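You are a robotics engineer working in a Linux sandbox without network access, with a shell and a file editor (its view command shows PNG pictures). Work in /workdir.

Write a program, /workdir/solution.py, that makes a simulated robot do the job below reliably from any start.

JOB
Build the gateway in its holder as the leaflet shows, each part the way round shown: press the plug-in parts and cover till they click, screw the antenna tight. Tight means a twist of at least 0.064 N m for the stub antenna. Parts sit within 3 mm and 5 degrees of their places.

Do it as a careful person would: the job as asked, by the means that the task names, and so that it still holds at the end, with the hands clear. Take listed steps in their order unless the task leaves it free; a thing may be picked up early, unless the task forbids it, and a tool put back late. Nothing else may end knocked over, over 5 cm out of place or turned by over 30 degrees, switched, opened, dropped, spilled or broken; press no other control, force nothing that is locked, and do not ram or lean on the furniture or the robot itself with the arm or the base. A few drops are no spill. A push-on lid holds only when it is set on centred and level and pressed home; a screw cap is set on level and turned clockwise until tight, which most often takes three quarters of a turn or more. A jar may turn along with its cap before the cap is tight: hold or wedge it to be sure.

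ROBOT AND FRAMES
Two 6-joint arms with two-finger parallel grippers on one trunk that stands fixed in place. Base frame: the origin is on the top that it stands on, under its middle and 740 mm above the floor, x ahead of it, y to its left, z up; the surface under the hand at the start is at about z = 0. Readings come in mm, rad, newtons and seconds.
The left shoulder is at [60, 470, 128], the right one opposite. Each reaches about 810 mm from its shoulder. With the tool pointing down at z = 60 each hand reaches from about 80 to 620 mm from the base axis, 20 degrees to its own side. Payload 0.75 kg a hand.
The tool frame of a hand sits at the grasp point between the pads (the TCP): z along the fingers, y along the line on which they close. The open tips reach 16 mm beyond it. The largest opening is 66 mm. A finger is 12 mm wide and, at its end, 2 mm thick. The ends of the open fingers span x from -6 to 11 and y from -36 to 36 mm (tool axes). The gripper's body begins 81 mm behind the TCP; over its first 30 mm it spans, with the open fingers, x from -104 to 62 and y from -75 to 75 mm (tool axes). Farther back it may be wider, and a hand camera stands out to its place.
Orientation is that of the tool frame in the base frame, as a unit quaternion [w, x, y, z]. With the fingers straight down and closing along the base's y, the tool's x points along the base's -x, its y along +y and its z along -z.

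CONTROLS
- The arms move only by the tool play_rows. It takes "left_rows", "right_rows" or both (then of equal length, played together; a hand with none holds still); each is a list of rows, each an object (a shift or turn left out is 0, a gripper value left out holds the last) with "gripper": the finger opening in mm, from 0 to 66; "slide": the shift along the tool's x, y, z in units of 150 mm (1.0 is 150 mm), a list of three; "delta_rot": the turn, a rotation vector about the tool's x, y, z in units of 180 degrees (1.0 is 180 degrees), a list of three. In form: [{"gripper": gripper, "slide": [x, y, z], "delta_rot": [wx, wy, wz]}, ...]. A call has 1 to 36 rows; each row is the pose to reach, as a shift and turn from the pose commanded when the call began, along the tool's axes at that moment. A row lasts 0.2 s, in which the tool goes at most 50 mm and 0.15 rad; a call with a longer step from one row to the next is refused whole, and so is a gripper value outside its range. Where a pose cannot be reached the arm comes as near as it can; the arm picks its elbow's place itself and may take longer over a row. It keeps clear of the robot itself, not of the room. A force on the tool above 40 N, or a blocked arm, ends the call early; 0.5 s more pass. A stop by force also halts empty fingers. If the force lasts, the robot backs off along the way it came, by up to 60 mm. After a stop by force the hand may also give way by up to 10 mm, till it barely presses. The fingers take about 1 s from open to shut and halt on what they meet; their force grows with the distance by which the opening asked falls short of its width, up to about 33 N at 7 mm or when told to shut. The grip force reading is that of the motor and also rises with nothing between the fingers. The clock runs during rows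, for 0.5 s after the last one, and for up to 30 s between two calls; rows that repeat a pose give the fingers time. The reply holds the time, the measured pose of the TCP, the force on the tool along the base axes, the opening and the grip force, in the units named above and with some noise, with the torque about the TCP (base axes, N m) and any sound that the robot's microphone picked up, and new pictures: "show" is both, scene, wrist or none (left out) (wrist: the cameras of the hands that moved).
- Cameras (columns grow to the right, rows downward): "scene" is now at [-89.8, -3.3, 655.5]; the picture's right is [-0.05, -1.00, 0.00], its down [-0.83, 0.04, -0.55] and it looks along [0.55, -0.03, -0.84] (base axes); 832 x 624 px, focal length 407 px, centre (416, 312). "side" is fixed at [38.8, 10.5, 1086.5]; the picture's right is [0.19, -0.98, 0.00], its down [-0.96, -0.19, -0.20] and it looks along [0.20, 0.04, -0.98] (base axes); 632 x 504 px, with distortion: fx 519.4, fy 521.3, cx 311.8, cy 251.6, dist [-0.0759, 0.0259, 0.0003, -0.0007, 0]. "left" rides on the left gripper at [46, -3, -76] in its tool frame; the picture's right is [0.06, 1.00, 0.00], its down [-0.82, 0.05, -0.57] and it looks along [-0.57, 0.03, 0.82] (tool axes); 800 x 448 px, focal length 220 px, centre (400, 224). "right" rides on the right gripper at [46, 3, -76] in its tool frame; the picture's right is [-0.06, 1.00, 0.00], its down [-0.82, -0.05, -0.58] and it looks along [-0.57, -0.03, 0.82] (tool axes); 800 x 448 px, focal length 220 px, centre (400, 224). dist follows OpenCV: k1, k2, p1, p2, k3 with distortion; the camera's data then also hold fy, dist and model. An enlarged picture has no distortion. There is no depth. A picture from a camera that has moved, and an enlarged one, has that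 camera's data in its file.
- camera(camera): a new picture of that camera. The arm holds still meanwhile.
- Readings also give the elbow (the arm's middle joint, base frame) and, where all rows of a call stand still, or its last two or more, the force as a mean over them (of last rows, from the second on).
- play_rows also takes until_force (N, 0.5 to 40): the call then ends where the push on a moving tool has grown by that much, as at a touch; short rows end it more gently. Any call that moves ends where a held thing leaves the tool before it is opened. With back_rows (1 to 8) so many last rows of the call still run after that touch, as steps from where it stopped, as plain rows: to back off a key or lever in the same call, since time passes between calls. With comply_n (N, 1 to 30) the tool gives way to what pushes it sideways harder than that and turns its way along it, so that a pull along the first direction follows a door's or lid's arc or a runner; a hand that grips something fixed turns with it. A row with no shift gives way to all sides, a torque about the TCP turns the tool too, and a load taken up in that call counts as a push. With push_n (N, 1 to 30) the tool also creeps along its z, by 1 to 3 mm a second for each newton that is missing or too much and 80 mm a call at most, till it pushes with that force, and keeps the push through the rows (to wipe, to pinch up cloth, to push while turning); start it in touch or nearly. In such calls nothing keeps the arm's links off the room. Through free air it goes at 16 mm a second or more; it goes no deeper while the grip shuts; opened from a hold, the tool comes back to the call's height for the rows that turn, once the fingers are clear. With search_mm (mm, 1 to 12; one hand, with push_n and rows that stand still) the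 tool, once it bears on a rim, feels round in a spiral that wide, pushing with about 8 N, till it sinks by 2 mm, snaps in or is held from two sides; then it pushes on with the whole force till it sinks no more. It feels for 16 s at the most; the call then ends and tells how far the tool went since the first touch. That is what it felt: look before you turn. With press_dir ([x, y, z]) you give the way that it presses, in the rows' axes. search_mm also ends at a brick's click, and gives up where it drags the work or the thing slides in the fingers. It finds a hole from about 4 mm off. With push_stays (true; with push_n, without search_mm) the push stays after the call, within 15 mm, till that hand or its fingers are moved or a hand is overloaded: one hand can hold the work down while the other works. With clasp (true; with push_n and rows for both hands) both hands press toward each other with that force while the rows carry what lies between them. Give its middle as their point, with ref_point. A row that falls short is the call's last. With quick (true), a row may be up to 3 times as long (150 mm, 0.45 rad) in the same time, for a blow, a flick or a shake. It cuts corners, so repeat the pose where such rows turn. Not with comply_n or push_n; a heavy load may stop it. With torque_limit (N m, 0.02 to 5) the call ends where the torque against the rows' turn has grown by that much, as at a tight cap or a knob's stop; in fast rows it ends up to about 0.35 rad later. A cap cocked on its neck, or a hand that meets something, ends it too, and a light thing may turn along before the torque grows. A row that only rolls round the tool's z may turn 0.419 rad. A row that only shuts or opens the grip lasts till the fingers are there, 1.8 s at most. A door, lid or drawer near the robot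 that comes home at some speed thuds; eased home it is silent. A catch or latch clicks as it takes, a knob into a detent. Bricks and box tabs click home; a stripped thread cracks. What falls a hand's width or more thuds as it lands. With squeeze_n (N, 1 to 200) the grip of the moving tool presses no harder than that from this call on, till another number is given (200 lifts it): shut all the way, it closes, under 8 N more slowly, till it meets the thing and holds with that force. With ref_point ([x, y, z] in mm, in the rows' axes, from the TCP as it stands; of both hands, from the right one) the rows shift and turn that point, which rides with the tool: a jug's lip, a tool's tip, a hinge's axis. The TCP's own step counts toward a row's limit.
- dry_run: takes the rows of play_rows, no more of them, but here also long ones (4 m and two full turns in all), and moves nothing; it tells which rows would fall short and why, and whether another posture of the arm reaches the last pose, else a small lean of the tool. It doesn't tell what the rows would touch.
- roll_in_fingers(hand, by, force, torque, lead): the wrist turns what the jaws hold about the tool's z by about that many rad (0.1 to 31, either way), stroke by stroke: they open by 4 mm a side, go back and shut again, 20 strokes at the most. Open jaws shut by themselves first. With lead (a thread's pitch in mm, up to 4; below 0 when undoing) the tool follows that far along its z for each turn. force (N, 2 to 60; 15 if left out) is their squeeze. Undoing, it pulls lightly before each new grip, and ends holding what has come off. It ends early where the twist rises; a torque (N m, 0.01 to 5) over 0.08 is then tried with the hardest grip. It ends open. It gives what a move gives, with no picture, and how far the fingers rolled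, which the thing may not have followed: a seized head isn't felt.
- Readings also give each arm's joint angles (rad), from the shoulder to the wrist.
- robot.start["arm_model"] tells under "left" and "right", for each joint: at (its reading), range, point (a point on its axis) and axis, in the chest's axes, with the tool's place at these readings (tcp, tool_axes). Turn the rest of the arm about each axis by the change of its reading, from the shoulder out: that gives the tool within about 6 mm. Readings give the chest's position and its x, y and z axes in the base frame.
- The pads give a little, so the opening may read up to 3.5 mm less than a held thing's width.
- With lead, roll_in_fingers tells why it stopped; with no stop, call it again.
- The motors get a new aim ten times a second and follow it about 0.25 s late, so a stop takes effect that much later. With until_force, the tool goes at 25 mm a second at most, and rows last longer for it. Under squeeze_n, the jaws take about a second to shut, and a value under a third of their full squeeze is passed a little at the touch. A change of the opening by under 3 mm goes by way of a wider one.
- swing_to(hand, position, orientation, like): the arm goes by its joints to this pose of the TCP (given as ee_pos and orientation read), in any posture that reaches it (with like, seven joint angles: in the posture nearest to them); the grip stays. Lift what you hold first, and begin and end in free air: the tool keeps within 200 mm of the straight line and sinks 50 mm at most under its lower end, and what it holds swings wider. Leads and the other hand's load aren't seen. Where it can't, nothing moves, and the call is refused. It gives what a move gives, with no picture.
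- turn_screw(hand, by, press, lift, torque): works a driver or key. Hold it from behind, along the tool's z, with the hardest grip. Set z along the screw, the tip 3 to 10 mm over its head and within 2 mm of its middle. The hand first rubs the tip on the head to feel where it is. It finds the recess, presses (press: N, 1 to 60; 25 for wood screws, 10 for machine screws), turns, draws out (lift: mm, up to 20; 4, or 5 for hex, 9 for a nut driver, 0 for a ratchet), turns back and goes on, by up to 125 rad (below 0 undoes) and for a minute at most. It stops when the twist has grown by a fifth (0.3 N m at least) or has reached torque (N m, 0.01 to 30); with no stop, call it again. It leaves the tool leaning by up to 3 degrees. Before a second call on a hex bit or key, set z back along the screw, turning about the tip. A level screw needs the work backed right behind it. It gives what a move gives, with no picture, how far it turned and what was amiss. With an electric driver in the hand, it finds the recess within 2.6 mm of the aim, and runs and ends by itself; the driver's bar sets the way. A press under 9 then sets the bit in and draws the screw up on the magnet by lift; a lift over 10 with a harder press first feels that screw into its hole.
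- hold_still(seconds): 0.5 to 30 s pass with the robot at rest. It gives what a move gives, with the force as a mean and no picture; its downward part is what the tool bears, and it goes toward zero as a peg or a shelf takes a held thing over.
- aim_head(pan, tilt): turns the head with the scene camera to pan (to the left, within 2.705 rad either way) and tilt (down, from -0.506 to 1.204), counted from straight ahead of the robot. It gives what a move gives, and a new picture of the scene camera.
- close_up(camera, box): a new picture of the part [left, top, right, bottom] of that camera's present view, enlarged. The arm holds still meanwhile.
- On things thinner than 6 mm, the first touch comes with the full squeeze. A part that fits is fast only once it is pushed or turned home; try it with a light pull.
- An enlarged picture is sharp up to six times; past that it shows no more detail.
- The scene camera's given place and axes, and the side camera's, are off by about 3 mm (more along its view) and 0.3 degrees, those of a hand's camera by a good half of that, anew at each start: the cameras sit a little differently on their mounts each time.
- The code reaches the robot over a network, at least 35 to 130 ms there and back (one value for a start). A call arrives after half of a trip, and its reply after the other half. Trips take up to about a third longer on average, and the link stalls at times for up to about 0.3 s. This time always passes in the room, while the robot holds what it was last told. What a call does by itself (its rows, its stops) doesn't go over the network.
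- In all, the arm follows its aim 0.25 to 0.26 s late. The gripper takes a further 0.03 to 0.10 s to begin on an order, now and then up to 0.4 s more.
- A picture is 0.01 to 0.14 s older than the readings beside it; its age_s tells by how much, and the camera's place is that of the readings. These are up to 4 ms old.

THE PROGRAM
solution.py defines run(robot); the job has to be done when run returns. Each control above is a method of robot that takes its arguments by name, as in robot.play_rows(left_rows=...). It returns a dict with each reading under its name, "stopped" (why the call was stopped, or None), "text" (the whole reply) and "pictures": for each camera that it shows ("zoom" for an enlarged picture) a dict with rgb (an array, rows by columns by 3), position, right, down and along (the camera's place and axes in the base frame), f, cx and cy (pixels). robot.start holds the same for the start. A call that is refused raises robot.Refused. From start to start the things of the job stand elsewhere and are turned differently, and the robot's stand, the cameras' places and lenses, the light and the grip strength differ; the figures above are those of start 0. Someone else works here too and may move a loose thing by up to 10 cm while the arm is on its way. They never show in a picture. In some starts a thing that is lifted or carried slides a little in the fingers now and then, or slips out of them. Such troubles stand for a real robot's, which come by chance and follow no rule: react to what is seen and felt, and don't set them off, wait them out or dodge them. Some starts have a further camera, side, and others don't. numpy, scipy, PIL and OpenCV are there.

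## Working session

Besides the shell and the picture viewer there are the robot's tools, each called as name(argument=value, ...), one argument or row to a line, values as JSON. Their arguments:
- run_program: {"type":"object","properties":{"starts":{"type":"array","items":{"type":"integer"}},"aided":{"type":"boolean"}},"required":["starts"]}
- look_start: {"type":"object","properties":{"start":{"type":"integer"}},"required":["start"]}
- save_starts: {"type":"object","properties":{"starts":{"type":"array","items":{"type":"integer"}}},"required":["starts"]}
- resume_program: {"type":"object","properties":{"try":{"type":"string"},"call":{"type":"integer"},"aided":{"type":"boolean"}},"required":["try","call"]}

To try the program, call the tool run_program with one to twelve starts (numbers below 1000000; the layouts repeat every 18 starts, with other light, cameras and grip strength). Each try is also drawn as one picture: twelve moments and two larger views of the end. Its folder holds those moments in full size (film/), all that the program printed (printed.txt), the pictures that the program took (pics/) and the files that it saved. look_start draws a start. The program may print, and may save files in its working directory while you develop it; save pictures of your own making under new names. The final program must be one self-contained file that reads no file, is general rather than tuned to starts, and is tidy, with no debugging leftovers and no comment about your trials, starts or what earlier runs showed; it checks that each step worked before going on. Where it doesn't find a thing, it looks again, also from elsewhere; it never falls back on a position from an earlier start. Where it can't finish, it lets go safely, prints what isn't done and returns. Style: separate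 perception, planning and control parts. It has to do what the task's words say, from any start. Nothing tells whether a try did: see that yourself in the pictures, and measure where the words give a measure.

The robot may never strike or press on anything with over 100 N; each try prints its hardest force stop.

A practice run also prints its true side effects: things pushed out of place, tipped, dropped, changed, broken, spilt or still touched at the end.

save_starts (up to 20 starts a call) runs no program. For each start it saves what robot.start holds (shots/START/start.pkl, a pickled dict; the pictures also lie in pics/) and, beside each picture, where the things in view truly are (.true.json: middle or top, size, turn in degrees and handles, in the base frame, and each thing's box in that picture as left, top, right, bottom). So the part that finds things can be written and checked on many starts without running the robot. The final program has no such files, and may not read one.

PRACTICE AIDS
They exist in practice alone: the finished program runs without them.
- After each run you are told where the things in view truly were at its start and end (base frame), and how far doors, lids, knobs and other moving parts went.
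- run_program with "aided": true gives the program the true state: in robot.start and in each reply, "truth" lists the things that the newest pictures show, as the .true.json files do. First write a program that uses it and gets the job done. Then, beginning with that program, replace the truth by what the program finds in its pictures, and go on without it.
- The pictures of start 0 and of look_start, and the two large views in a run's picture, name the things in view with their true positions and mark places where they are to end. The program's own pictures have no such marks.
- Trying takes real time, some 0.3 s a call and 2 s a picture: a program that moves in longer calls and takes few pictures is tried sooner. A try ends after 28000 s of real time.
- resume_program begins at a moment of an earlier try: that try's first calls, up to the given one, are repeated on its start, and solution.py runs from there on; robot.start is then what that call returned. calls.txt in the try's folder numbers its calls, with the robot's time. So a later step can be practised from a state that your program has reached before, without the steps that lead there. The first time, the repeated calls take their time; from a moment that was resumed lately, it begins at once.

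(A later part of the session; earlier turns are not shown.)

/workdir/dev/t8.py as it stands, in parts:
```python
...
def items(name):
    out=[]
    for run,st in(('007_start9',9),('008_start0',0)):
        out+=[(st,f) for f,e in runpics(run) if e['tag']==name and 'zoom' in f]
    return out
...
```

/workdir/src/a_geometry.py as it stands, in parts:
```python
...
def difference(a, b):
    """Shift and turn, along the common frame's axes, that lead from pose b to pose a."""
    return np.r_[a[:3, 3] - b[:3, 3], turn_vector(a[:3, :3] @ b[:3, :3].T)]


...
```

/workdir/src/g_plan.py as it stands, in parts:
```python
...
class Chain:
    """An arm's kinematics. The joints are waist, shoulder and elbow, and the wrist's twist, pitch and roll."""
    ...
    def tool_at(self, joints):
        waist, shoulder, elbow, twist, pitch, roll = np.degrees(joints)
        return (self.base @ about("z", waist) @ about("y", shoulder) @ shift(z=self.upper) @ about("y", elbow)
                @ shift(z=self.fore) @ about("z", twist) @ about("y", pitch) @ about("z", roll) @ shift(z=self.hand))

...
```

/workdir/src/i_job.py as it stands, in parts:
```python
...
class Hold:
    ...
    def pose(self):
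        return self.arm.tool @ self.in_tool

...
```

View /workdir/view/a.png

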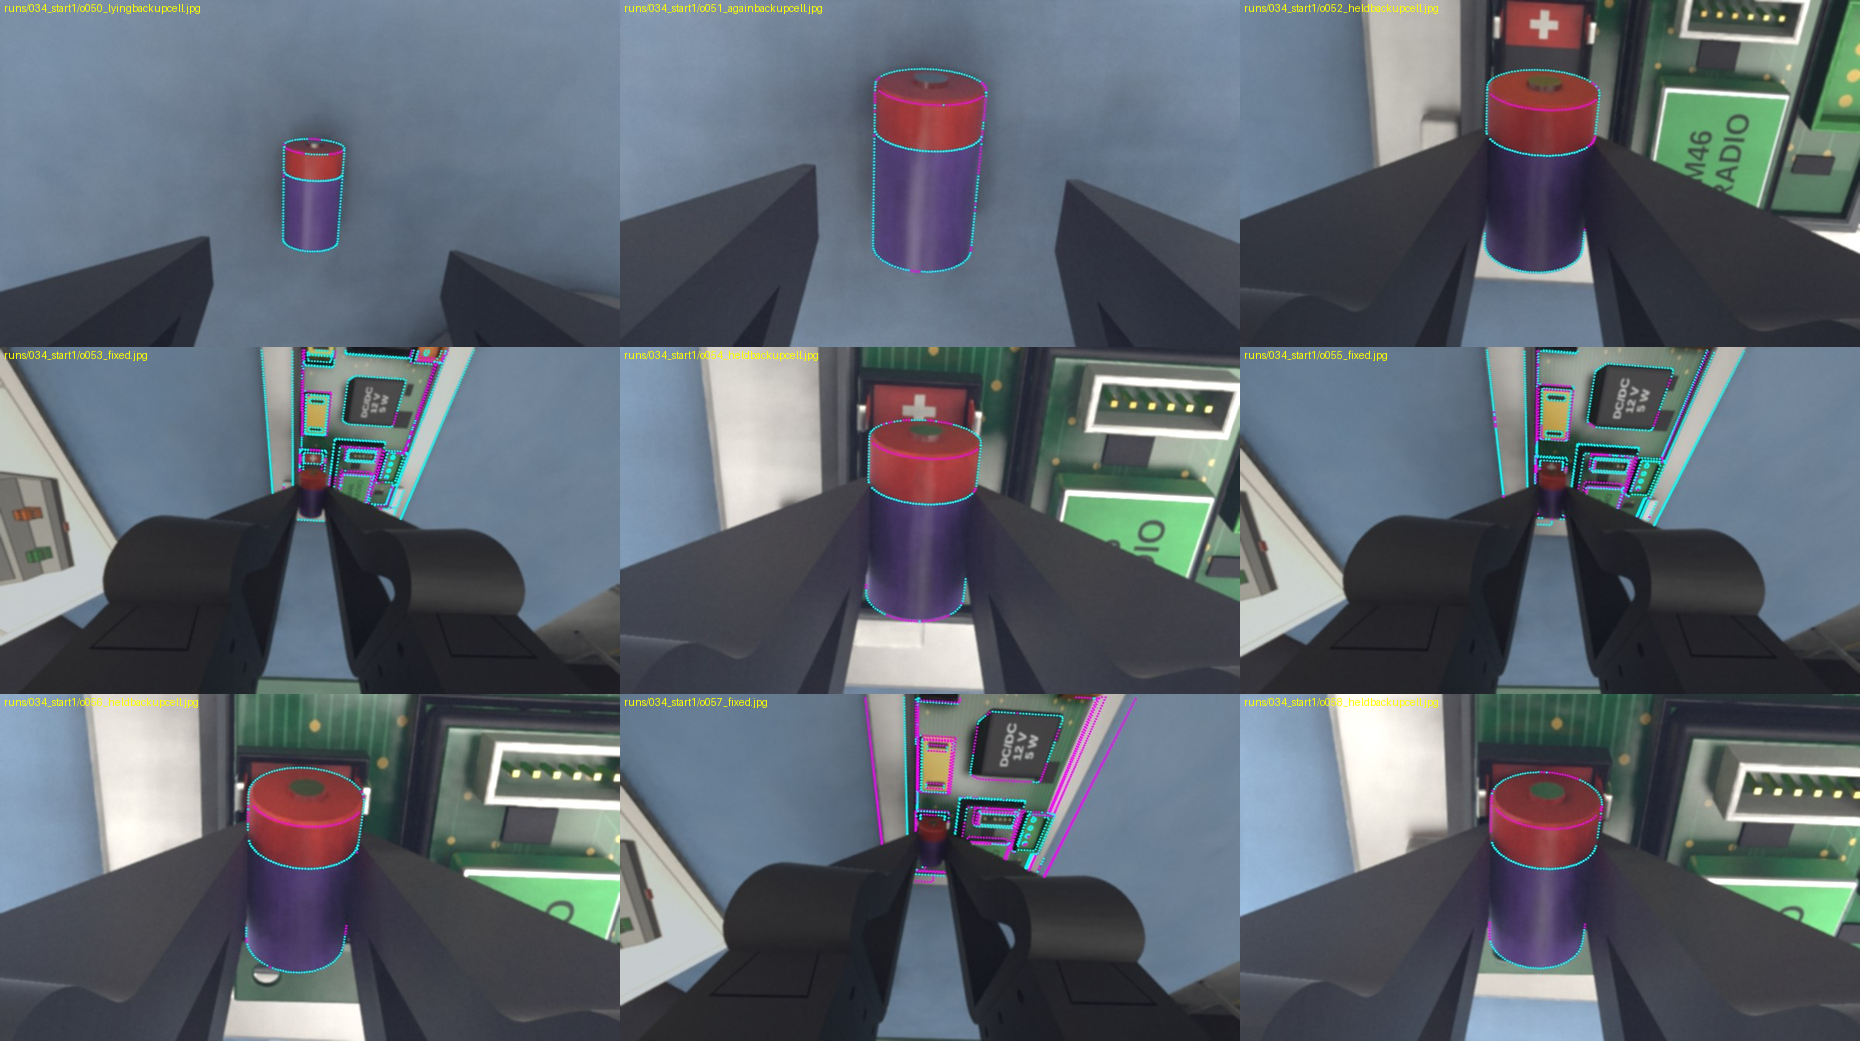

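```bash
cd /workdir; cat > dev/s1.py <<'E'
import pickle,sys,numpy as np
np.set_printoptions(precision=1,suppress=True,linewidth=200)
for d in sys.argv[1:]:
    S=pickle.load(open(f'runs/{d}/settles.pkl','rb'))
    print(d,'n',len(S),'iters',np.bincount([len(s['it']) for s in S]))
    for s in [s for s in S if len(s['it'])>=4][:5]:
        print(s['t'],s['side'],'tol',s['tol'],'goal',np.round(s['goal'],2),'start err',(s['q0']-s['goal'])*1e3,'swing',(s['it'][0][0][-1]-s['it'][0][0][-3])*1e3)
        for c,q in s['it']: print('    cmd',(c[-1]-s['goal'])*1e3,' err',(q-s['goal'])*1e3,' tip',(s['J']@(q-s['goal']))[:3])
E
python3 dev/s1.py 034_start1 034_start2
```

```text
034_start1 n 29 iters [ 0 18  6  3  1  0  1]
269.4 left tol 0.65 goal [-1.   0.9  0.8  0.   1.4  2.2] start err [ -1.8  -6.9   5.4   6.3 -10.8  -5.7] swing [20.  37.  20.  10.  -7.5 21.8]
    cmd [ 7.5 -6.9 -6.  -0.5  3.   9.3]  err [-0.4  2.9  2.8  0.6  2.5 -3.1]  tip [-0.9  1.3 -2.4]
    cmd [ 7.8 -9.3 -8.2 -0.9  1.  11.8]  err [ 1.   0.8 -7.2 -1.1  1.2  2.7]  tip [ 1.2 -1.2  1.7]
    cmd [ 7.2 -9.8 -3.9 -0.3  0.3 10.2]  err [-0.2 -0.5 -2.6  1.2  1.3  1. ]  tip [ 0.4 -0.4  1.1]
    cmd [ 7.3 -9.5 -2.6 -0.9 -0.4  9.7]  err [ 0.7 -0.7  1.4 -0.5 -1.5  2.2]  tip [ 0.2  0.1 -0. ]
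401.4 left tol 1.5 goal [-0.9  0.7  1.2  0.   1.2 -2.5] start err [-3.3  4.3 -7.7 -4.4 12.4  2.5] swing [20.4 33.9 21.8 10.  -9.9 21.3]
    cmd [ 7.9 -6.1 -4.2 -0.5  0.6  8.8]  err [-2.2  2.8 -3.3 -3.3  1.7 -1.3]  tip [-1.1 -1.5 -0.4]
    cmd [ 9.7 -8.3 -1.5  2.2 -0.7  9.8]  err [-4.3 -0.3  0.2  1.4 -2.2 -5.1]  tip [-1.1 -1.5  0.1]
    cmd [12.2 -8.2 -1.7  1.4  0.6 12.9]  err [-2.9  0.3 -2.6 -3.4  3.5 -0.5]  tip [-1.6 -1.4  0.6]
    cmd [13.7 -8.3 -0.4  3.1 -1.1 13.1]  err [-3.4  2.   1.6 -1.4 -0.3  2.4]  tip [-1.9 -0.7 -1.4]
    cmd [15.  -9.1 -1.   3.6 -1.  12.2]  err [-2.1 -0.3  1.1 -3.1 -1.9  5.7]  tip [-1.3 -1.1 -0.2]
    cmd [15.9 -9.  -1.4  4.9 -0.2  9.9]  err [-3.4 -0.5  1.9  1.4 -3.8 -2.9]  tip [-0.9 -1.1 -0.3]
034_start2 n 42 iters [ 0 31  4  5  1  0  0  1]
208.2 right tol 0.65 goal [ 1.   0.8  1.1  0.   1.2 -2.1] start err [ 2.9  0.3  4.4 -3.1 -5.8  6.8] swing [ 13.3  36.   24.   13.8 -10.  -15.3]
    cmd [ 0.8 -5.1 -2.   3.3  0.5 -5.9]  err [-1.2 -0.   2.6  0.6 -1.4 -0.4]  tip [ 0.2 -0.7 -0.7]
    cmd [ 1.8 -5.1 -4.   2.8  1.7 -5.6]  err [-3.5  2.2 -2.7  3.5  1.1 -3.6]  tip [ 1.1 -0.1 -0.3]
    cmd [ 3.9 -6.5 -2.4  0.8  1.  -3.4]  err [-1.   0.7 -1.9 -0.6  4.1 -1.7]  tip [ 0.4 -0.6  0.2]
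    cmd [ 4.4 -6.8 -1.4  1.1 -1.  -2.6]  err [-1.1  2.2 -2.7 -0.6  3.3  4.2]  tip [ 0.6 -0.4 -0.3]
    cmd [ 4.8 -7.7 -0.3  1.3 -2.3 -4.3]  err [-0.   3.9 -4.6  1.6  0.1 -3.5]  tip [ 0.3  1.1 -0.6]
    cmd [ 4.8 -9.2  1.5  0.6 -2.4 -2.9]  err [ 2.9 -0.9  5.1 -2.4 -2.5  2.6]  tip [-1.3 -0.4 -1. ]
    cmd [ 3.7 -8.9 -0.6  1.6 -1.4 -3.9]  err [ 4.3 -0.2 -6.2 -6.1  5.9  3.5]  tip [-0.4  1.   1.8]
559.9 right tol 0.8 goal [1.  0.5 1.4 0.  1.2 2.5] start err [ -3.4 -27.2 -66.5   1.6  96.7   2.3] swing [ 15.9  32.8  28.3  16.2 -13.3  12.8]
    cmd [ 4.1 -6.9  2.7  2.1 -2.8  3.2]  err [-2.4 -0.1  4.3  0.7 -7.2 -5.4]  tip [ 0.9 -0.4 -1.2]
    cmd [ 6.  -6.8 -0.8  1.5  2.9  7.5]  err [-1.8  0.6 -4.9  1.   3.3 -4.9]  tip [0.9 0.3 1.1]
    cmd [ 7.1 -7.2  2.2  0.9  0.9 10.4]  err [ 1.8  5.7 -7.2  1.4  2.5  2.9]  tip [-0.1  1.8 -0.5]
    cmd [  6.2 -10.    5.8   0.2  -0.3   8.9]  err [ 0.4  1.2 -0.1 -0.3  2.2  3.5]  tip [-0.4 -0.4 -0.5]
```

```bash
cd /workdir; python3 - <<'E'
import sys; sys.path.insert(0,'dev')
from lib import *
np.set_printoptions(precision=2,suppress=True,linewidth=200)
import __main__
for run in ('034_start2','033_start3'):
  for k,side in enumerate(('left','right')):
    D=[];P=[]
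    for f in sorted(glob.glob(f'runs/{run}/state_*.pkl')):
        st=pickle.load(open(f,'rb')); a=st['arms'][k]; r=a['reply']; q=np.array(r[side+'_joint angles'])[[0,1,3,4,5,6]]
        sg=np.array([-1,1,1,-1,1,-1]) if side=='left' else np.ones(6)
        D.append(a['joints']-q*sg)
        chest = pose(np.array(st['start']["chest axes"], float).T, st['start']["chest position"]); c=Chain(st['start']['arm_model'][side],chest)
        P.append((q*sg,a['reading']))
    D=np.array(D); print(side,len(D),'mean',D.mean(0)*1e3,'std',D.std(0)*1e3)
    m=np.r_[0,D.mean(0)[1:3],0,D.mean(0)[4],0]
    E=np.array([difference(c.tool_at(q+m),T) for q,T in P]); print('   FK-reading mean',E.mean(0)*(1,1,1,1e3,1e3,1e3),'std',E.std(0)*(1,1,1,1e3,1e3,1e3))
print({k:v for k,v in r.items() if k.startswith('right')})
E
```

```text
left 16 mean [  -1.28  195.56 -195.85   -0.2    -0.52   -2.15] std [1.29 0.72 0.76 0.86 0.59 1.2 ]
   FK-reading mean [-0.01  0.34  0.03  0.26  0.03 -0.8 ] std [0.1  0.15 0.16 0.59 0.97 0.41]
right 16 mean [  -0.52  196.16 -195.66    0.18   -0.54    0.53] std [1.02 0.81 1.22 0.85 1.3  0.91]
   FK-reading mean [-0.09  0.05 -0.05 -0.41  0.15  0.93] std [0.27 0.13 0.16 0.6  0.98 0.85]
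left 10 mean [   0.19  194.46 -195.02    0.01   -1.29   -1.01] std [1.08 1.08 0.98 1.04 1.52 1.67]
   FK-reading mean [ 0.08 -0.07  0.13 -0.66  0.24 -1.21] std [0.23 0.19 0.34 1.03 1.53 1.2 ]
right 10 mean [   0.02  195.63 -195.73    0.25   -0.53    0.83] std [0.37 1.22 1.74 0.81 1.36 0.67]
   FK-reading mean [ 0.11 -0.12  0.03 -0.35 -0.2   0.51] std [0.2  0.21 0.25 1.1  0.5  1.4 ]
{'right_ee_pos': [280.1, 26.7, 95.0], 'right_orientation': [-0.022, 0.995, 0.019, 0.096], 'right_wrist_force': [0.4, 0.8, -4.0], 'right_torque': [0.09, -0.09, -0.04], 'right_finger_gap': 27.1, 'right_finger_force': 0.2, 'right_joint angles': [1.213, 0.625, 0.0, 1.1, -0.169, 1.309, -1.932], 'right_elbow': [138.0, -260.1, 336.9], "right joints allow a turn about the tool's z of": [4.887, -1.047]}
```

```bash
cd /workdir; wc -l dev/x*.py dev/e*.py | tail -20; cat dev/x3.py dev/x4.py | cut -c1-220 | head -70; python3 - <<'E'
import pickle
st=pickle.load(open('runs/033_start3/state_335.pkl','rb'))
for a in st['arms']: print((a['trims']*1000).round(1))
E
```

```text
   18 dev/x1.py
    7 dev/x2.py
   20 dev/x3.py
   33 dev/x4.py
   14 dev/x5.py
   14 dev/x6.py
   21 dev/x7.py
   35 dev/x8.py
   20 dev/e1.py
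   39 dev/e2.py
   29 dev/e3.py
   41 dev/e4.py
   26 dev/e5.py
   10 dev/e6.py
    4 dev/ed.py
  107 dev/explib.py
  438 total
G=[0]
def run(robot):
    j=Job(robot); rng=np.random.default_rng(0)
    class Log:
        def __getattr__(s,n):
            def f(**k):
                r=getattr(robot,n)(**k); return r
            return f
    old=Arm.play
    def play(s,*a,**k):
        old(s,*a,**k); print('   ',s.side[0],'err',_v((G[0]-s.joints)*1000),'lead',_v((s.command-s.joints)*1000),_v(difference(s.tool,s.chain.tool_at(G[0]))[:3]))
    for a in j.arms: j.park(a)
    Arm.play=play
    for arm,P in((j.arms[0],[(279,0,70,90),(150,250,70,0)]),(j.arms[1],[(421,-54,70,90),(279,-47,70,-90)])):
        for x,y,z,yaw in P:
            T=shift(x,y,z)@about('z',yaw)@about('y',180)
            G[0]=arm.aim(shift(z=25)@T); j.go(arm,shift(z=25)@T,30)
            G[0]=arm.aim(T); arm.settle(T,DOWN,0.1)
            G[0]=arm.aim(shift(z=-4)@T); arm.glide(shift(z=-4)@T,stride=3); G[0]=arm.aim(shift(z=-20)@T); arm.glide(shift(z=-20)@T,stride=6); G[0]=arm.aim(shift(z=25)@T); arm.glide(shift(z=25)@T,stride=8)
        Arm.play=old; j.park(arm); Arm.play=play
import pickle
def run(robot):
    j=Job(robot); rng=np.random.default_rng(0); L=[]
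    for a in j.arms: j.park(a)
    Ts=[shift(250,160,90)@about('z',30)@about('y',180),shift(400,-120,90)@about('z',90)@about('y',180)]
    for a,T in zip(j.arms,Ts): j.go(a,T,30)
    def both(seqs):
        kw={}
        for a,seq in zip(j.arms,seqs):
            o=inverse(a.chain.tool_at(a.command)); st=[o@a.chain.tool_at(c) for c in seq]
            kw[a.side+'_rows']=[{"slide": (s[:3, 3] / 150).tolist(), "delta_rot": (turn_vector(s) / math.pi).tolist()} for s in st]; a.command=seq[-1]
        r=robot.play_rows(**kw)
        for a in j.arms: a.note(r)
    s=np.array([1,1,1,1,-1,1]); one=s*1e-3
    def pats(a,g):
        f=a.lead(g,s)-a.lead(g,0)
        return dict(fast=[-2*f-8*one]*2+[-f-4*one,0*f],
          slow=[-2*f-8*one]*3+[-k*one for k in range(8,-1,-1)],
          slow2=[-2*f-k*one for k in (0,3,6,9,12,12)]+[-k*one for k in (13,10,8,6,4,3,2,1,.5,0)],
          dither=[-f+(-1)**k*(f+(8-1.5*k)*one) for k in range(8)]+[-f],
          dither2=[-f+(-1)**(k//2)*(f+(6-.75*k)*one) for k in range(12)]+[-f],
          big=[-2*f-20*one]*2+[-k*one for k in (20,15,10,6,3,1,0)])
    G=[a.aim(T) for a,T in zip(j.arms,Ts)]
    for name in pats(j.arms[0],G[0]):
        for i in range(11):
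            d=rng.normal(0,.003,6)
            C=[g+d+a.lead(g,s) for a,g in zip(j.arms,G)]
            both([[c+o for o in pats(a,g)[name]] for a,g,c in zip(j.arms,G,C)])
            for a,g in zip(j.arms,G): L.append((name,a.side,d,a.joints-g-d,difference(a.tool,a.chain.tool_at(g+d)),np.array(a.reply[a.side+'_joint angles'])))
        for h in('left','right'):
            E=np.array([l[3] for l in L if l[0]==name and l[1]==h])[1:]; X=np.array([l[4] for l in L if l[0]==name and l[1]==h])[1:]
            print(name,h[0],'mean',_v(E.mean(0)*1000),'sd',_v(E.std(0)*1000),'xyz',_v(X[:,:3].std(0),2),_v(X[:,3:].std(0)*1000))
    pickle.dump(L,open('L.pkl','wb'))
[[ 0.   0.   0.   0.   6.2  0. ]
 [ 1.8  0.3 -4.5 -1.9  0.   4.6]]
[[ 0.4  0.   3.9 -0.   4.1 -0.7]
 [ 1.1  0.2 -4.6 -2.2  0.   3. ]]
```

```bash
cd /workdir; grep -l "dither2" runs/*/printed.txt | while read f; do echo $f; cat $f; done; cat dev/x5.py dev/x6.py | cut -c1-250; for r in 016 017 018 019; do echo == $r; head -c 1500 runs/${r}_start0/printed.txt; done
```

```text
runs/017_start0/printed.txt
fast l mean [-0.2 -1.6 1.3 -0.3 -4.6 0.4] sd [2.2 1.4 2.2 1.8 2.3 3.0] xyz [0.53 0.57 0.55] [2.0 2.0 2.3]
fast r mean [0.8 1.2 -0.0 -1.0 -3.3 0.4] sd [1.4 2.1 2.9 1.8 2.7 2.3] xyz [0.58 0.37 0.60] [1.4 2.4 1.9]
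slow l mean [-0.3 0.3 1.1 1.6 -5.2 -0.7] sd [1.4 1.5 1.6 2.0 2.3 2.3] xyz [0.37 0.55 0.63] [2.7 2.4 2.8]
slow r mean [-0.2 2.1 0.5 -2.0 -1.5 -0.8] sd [1.0 1.3 2.2 1.4 1.8 2.4] xyz [0.52 0.38 0.78] [1.8 1.7 1.9]
slow2 l mean [0.8 1.7 0.6 -1.1 -2.1 1.3] sd [1.3 1.3 2.1 2.2 2.6 3.5] xyz [0.22 0.55 0.38] [2.2 2.4 2.4]
slow2 r mean [-0.1 2.5 1.1 -1.5 -1.6 -0.3] sd [1.1 1.9 2.1 3.0 2.3 1.4] xyz [0.48 0.35 0.70] [2.4 3.1 1.8]
dither l mean [1.7 0.3 -0.7 -0.3 -1.5 0.1] sd [1.8 2.7 2.3 1.0 1.9 2.5] xyz [0.56 0.51 1.04] [2.6 1.5 2.1]
dither r mean [-0.1 2.3 -2.1 0.2 1.1 -1.7] sd [1.7 3.2 3.6 0.9 3.0 3.0] xyz [0.99 0.58 1.53] [3.4 3.1 1.7]
dither2 l mean [0.1 1.1 -3.1 0.1 -1.4 0.9] sd [1.1 1.7 1.8 1.3 2.9 3.3] xyz [0.62 0.67 0.42] [2.6 1.6 2.7]
dither2 r mean [-0.3 -0.2 -2.9 -0.2 1.2 -1.7] sd [1.0 1.8 3.4 1.1 3.6 2.0] xyz [0.74 0.32 1.30] [2.3 1.8 2.2]
big l mean [-0.8 -0.0 1.0 0.9 -5.0 -0.2] sd [0.9 1.4 1.8 1.5 1.9 2.5] xyz [0.34 0.43 0.64] [2.0 1.9 2.5]
big r mean [-0.2 1.4 -0.8 -2.4 -1.0 -0.0] sd [1.4 1.4 2.8 2.5 2.9 2.5] xyz [0.49 0.32 0.49] [2.1 2.2 1.1]
def run(robot):
    j=_load(robot,'/workdir/runs/020_start0/state_050.pkl'); part=j.parts[1]
    m=j.inspect(part); arm=m.arm; g=part.pose@m.grip.tool; kind=part.kind
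    def look(tag):
        view,f=j.eyes.from_hand(arm,apply(part.pose,around(kind.middle,kind.size/2+7)))
        fit=Fit(kind.model,[(view,f)],part.pose,stiffness(8,6),(16,9,5,3),spacing=4.0)
        _say(tag,_over(view,kind.model,fit.pose,f,'x'),'%.2f'%fit.score,'tip',_v(apply(arm.tool,FINGERTIP)),'in part',_v(apply(inverse(fit.pose)@arm.tool,FINGERTIP)),'part',_v(fit.pose[:3,3]),'lean %.1f'%lean(fit.pose[:3,2]),'gap',arm.gap,'F',_v(arm.
    for h in (25,12,9,7,5,3,1):
        arm.settle(g@shift(z=-h),DOWN,1.5,40); look('open %d'%h)
        if h<13:
            arm.play([arm.command],15,squeeze_n=12); look('shut'); arm.play([arm.command],40,squeeze_n=200)
    for h in (-2,-4,-6,-8,-10,-13):
        arm.glide(g@shift(z=-h),stride=2); _say(h,'tip',_v(apply(arm.tool,FINGERTIP)),'F',_v(arm.force))
    look('table')
def run(robot):
    j=Job(_Spy(robot))
    for a in j.arms: j.park(a)
    arm=j.arms[1]; cam=j.eyes.lenses['scene'].pose; out=[]
    for p,flip in(((190,70,200),1),((190,70,200),-1)):
        p=np.array(p,float); y=unit(p-(0,90,0)-cam[:3,3])*flip; z=unit(np.array([0,1.,0])-y*y[1]); T=pose(np.c_[np.cross(y,z),y,z],p)
        print(arm.aim(T),arm.chain.strain(arm.aim(T)))
        j.go(arm,T,20); v=j.eyes.close_up('scene',apply(arm.tool,around(np.array([0,0,-90.]),(130,0,130))))
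        xs=np.arange(-130,110,.3); zs=np.arange(-230,30,.3); X,Z=np.meshgrid(xs,zs)
        im=np.clip(v.sample(v.project(apply(arm.tool,np.dstack([X,X*0,Z]))))*1.6,0,255).astype(np.uint8)
        for x in range(-120,110,20): cv2.line(im,(int((x+130)/.3),0),(int((x+130)/.3),2000),(255,255,0),1); cv2.putText(im,str(x),(int((x+130)/.3)+2,12),0,.4,(255,255,255))
        for z in range(-220,30,20): cv2.line(im,(0,int((z+230)/.3)),(2000,int((z+230)/.3)),(255,255,0),1); cv2.putText(im,str(z),(2,int((z+230)/.3)-2),0,.4,(255,255,255))
        out.append(im)
    _Image.fromarray(np.hstack(out)).save('g.png')
== 016
    l err [4.7 -1.3 0.3 1.2 3.6 -2.6] lead [0.2 -8.1 -17.7 1.2 1.1 -7.1] [-2.1 -1.8 -0.6]
    l err [0.3 -7.1 -0.8 0.9 -0.3 -2.7] lead [4.8 -13.8 -3.8 3.4 -2.8 1.8] [-0.6 0.5 -3.9]
    l err [-1.5 4.2 -0.5 1.0 5.3 1.1] lead [3.3 -9.7 -4.4 4.4 2.5 2.9] [1.0 -0.8 2.0]
    l err [1.2 1.8 1.3 -3.3 -0.0 3.4] lead [5.2 -9.6 -2.8 0.7 0.3 5.8] [0.2 -0.4 1.3]
    l err [1.0 2.6 -4.9 -2.6 3.5 3.0] lead [5.5 -7.9 -8.4 -0.3 3.9 7.1] [-0.2 0.4 -0.1]
    l err [0.3 3.8 -5.7 -2.1 7.5 0.8] lead [5.3 -5.6 -11.2 -0.8 9.3 6.2] [0.3 -0.1 0.3]
    l err [2.4 -1.1 -1.7 -1.2 0.3 1.2] lead [7.5 -9.0 -9.5 -0.8 5.1 6.9] [-1.1 -0.0 -1.1]
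    l err [-1.4 1.3 5.2 1.2 -3.9 -1.6] lead [4.7 -7.0 -3.2 1.2 1.0 4.5] [0.7 -0.4 2.2]
 26.3  settle x7 [0.7 -0.4 2.2][-0.2 0.0 0.0]
    l err [-1.4 2.1 -8.5 0.0 6.4 -1.4] lead [-1.3 -5.0 -11.7 -0.7 7.4 -1.4] [0.3 1.1 -1.4]
    l err [-1.3 0.3 -3.3 1.2 5.6 -1.7] lead [-1.2 -6.8 -6.5 0.6 6.5 -1.7] [0.5 -0.0 -0.8]
    l err [-0.6 -1.4 0.8 1.9 1.3 -0.9] lead [-0.5 -36.1 -17.2 1.2 3.8 -0.8] [0.1 -0.4 -0.5]
    l err [-2.0 3.1 1.3 0.5 1.9 -2.2] lead [-6.5 -12.8 -1.9 -0.2 2.8 2.4] [0.7 -0.7 1.1]
    l err [1.4 2.8 0.9 -0.4 0.7 -0.4] lead [6.1 -0.6 -2.3 0.8 1.7 4.2] [0.0 -0.7 0.9]
    l err [-2.1 -1.5 2.6 2.2 -1.9 -5.3] lead [4.0 -2.1 0.3 3.0 -0.2 -1.1] [0.3 -0.4 0.3]
    l err [-1.5 -3.1 0.2 0.4 -1.5 2.3] lead [3.4 -4.6 -0.6 2.5 -0.9 3.3] [0.1 0.5 -0.7]
    l err [-4.3 -2.1 0.8 0.4 -3.2 -6.5] lead [-0.2 -5.1 0.1 2.7 -3.3 -4.3] [0.7 0.8 -0.3]
    l err [1.6 3.3 -2.7 -6.6 1.7 == 017
fast l mean [-0.2 -1.6 1.3 -0.3 -4.6 0.4] sd [2.2 1.4 2.2 1.8 2.3 3.0] xyz [0.53 0.57 0.55] [2.0 2.0 2.3]
fast r mean [0.8 1.2 -0.0 -1.0 -3.3 0.4] sd [1.4 2.1 2.9 1.8 2.7 2.3] xyz [0.58 0.37 0.60] [1.4 2.4 1.9]
slow l mean [-0.3 0.3 1.1 1.6 -5.2 -0.7] sd [1.4 1.5 1.6 2.0 2.3 2.3] xyz [0.37 0.55 0.63] [2.7 2.4 2.8]
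slow r mean [-0.2 2.1 0.5 -2.0 -1.5 -0.8] sd [1.0 1.3 2.2 1.4 1.8 2.4] xyz [0.52 0.38 0.78] [1.8 1.7 1.9]
slow2 l mean [0.8 1.7 0.6 -1.1 -2.1 1.3] sd [1.3 1.3 2.1 2.2 2.6 3.5] xyz [0.22 0.55 0.38] [2.2 2.4 2.4]
slow2 r mean [-0.1 2.5 1.1 -1.5 -1.6 -0.3] sd [1.1 1.9 2.1 3.0 2.3 1.4] xyz [0.48 0.35 0.70] [2.4 3.1 1.8]
dither l mean [1.7 0.3 -0.7 -0.3 -1.5 0.1] sd [1.8 2.7 2.3 1.0 1.9 2.5] xyz [0.56 0.51 1.04] [2.6 1.5 2.1]
dither r mean [-0.1 2.3 -2.1 0.2 1.1 -1.7] sd [1.7 3.2 3.6 0.9 3.0 3.0] xyz [0.99 0.58 1.53] [3.4 3.1 1.7]
dither2 l mean [0.1 1.1 -3.1 0.1 -1.4 0.9] sd [1.1 1.7 1.8 1.3 2.9 3.3] xyz [0.62 0.67 0.42] [2.6 1.6 2.7]
dither2 r mean [-0.3 -0.2 -2.9 -0.2 1.2 -1.7] sd [1.0 1.8 3.4 1.1 3.6 2.0] xyz [0.74 0.32 1.30] [2.3 1.8 2.2]
big l mean [-0.8 -0.0 1.0 0.9 -5.0 -0.2] sd [0.9 1.4 1.8 1.5 1.9 2.5] xyz [0.34 0.43 0.64] [2.0 1.9 2.5]
big r mean [-0.2 1.4 -0.8 -2.4 -1.0 -0.0] sd [1.4 1.4 2.8 2.5 2.9 2.5] xyz [0.49 0.32 0.49] [2.1 2.2 1.1]
== 018
  9.6 plan main board [115 262 0] left w28 open44 tilt0 seat cost 0.0 0.2s
 23.2  fixed o001 0.85 n373 [-3.6 -4.6 -0.2][-2.4 -0.7 1.6] doubt [0.19 0.32]
 27.8  lying o002 [-2.9 -7.2 9.3] turn 0 lean 0.1 low 9.2
 27.8 plan main board [112 254 9] left w28 open44 tilt0 seat cost 0.0 0.2s
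 31.8  settle x2 [-0.2 -0.1 -0.7][-0.1 -0.2 0.3]
 41.9  held o003 0.84 [-0.1 0.0 1.7][-0.1 -0.1 -0.0] doubt [0.09 0.28] gap 27.0
 41.9  fixed o004 0.96 n54 [0.2 -0.0 -1.6][0.0 0.0 -0.0] doubt [14.00 2.99]
 44.4  settle x1 [-1.1 0.1 -2.2][0.0 -0.0 -0.2]
 44.4  held o005 0.81 [-0.1 -0.0 -0.0][0.0 -0.2 0.0] doubt [0.09 0.28] gap 27.0
 44.4  fixed o006 0.84 n115 [0.8 -1.1 0.9][-0.3 0.5 -0.2] doubt [0.71 0.32]
 49.4  settle x3 [0.5 -0.2 0.9][-0.3 0.2 0.1]
 51.4 down [0.2 -1.1 4.2][-0.4 -0.1 -0.1] F [-0.5 3.1 8.2] [0.39 -0.12 0.04] dq [0 1 -1 1 -8 -1] gap 27.0
 52.8 press 5 [0.3 -1.6 4.1][-0.6 -0.3 -0.2] F [-1.7 3.3 11.5] [0.46 -0.23 0.01] dq [1 5 0 -1 -10 -1] gap 27.0
 54.2 press 8 [0.2 -1.8 4.1][-0.7 -0.2 -0.2] F [0.3 -0.5 16.7] [0.54 -0.04 0.02] dq [1 9 5 1 -17 -2] gap 27.0
 54.2  held o007 0.77 [0.9 0.2 -0.2][-0.9 3.4 0.0] doubt [0.09 0.27] gap 27.0
 58.8 plan input module [425 -61 -5] right w22 open38 tilt0 seat cost 0.3 0.1s
 68.2  fixed o008 0.74 n592 [7.9 0.5 1.8][-2.2 0.9 0.1] doubt [0.19 0.22]
 71.4  lying o009 [-4.0 7.0 4.2] turn 2 lean 1.7 low -1.5
 71.4 plan input module [421 -54 -1] right w22 open38 tilt0 seat cost 0.9 0.1s
 74.6  settle x1 [-0.2 0.3 -1.7][-0.2 0.1 0.1]
 81.7  settle x4 == 019
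30.7 [425.7, -48.8, 22.2] [2.4, 3.9, 3.2]
{'name': 'main board', 'centre': [281.0, 0.0, 33.0], 'size': [147.0, 77.0, 32.0], 'yaw': -90.0, 'tilt': 0, 'foot_top_z': [17.0, 49.0]}
{'name': 'input module', 'centre': [425.0, -56.0, 7.0], 'size': [46.0, 32.0, 14.0], 'yaw': -85.0, 'tilt': 0, 'foot_top_z': [0.0, 14.0]}
{'name': 'gateway housing', 'centre': [279.0, 0.0, 16.0], 'size': [160.0, 92.0, 16.0], 'yaw': -90.0, 'tilt': 0, 'foot_top_z': [8.0, 24.0]}
```

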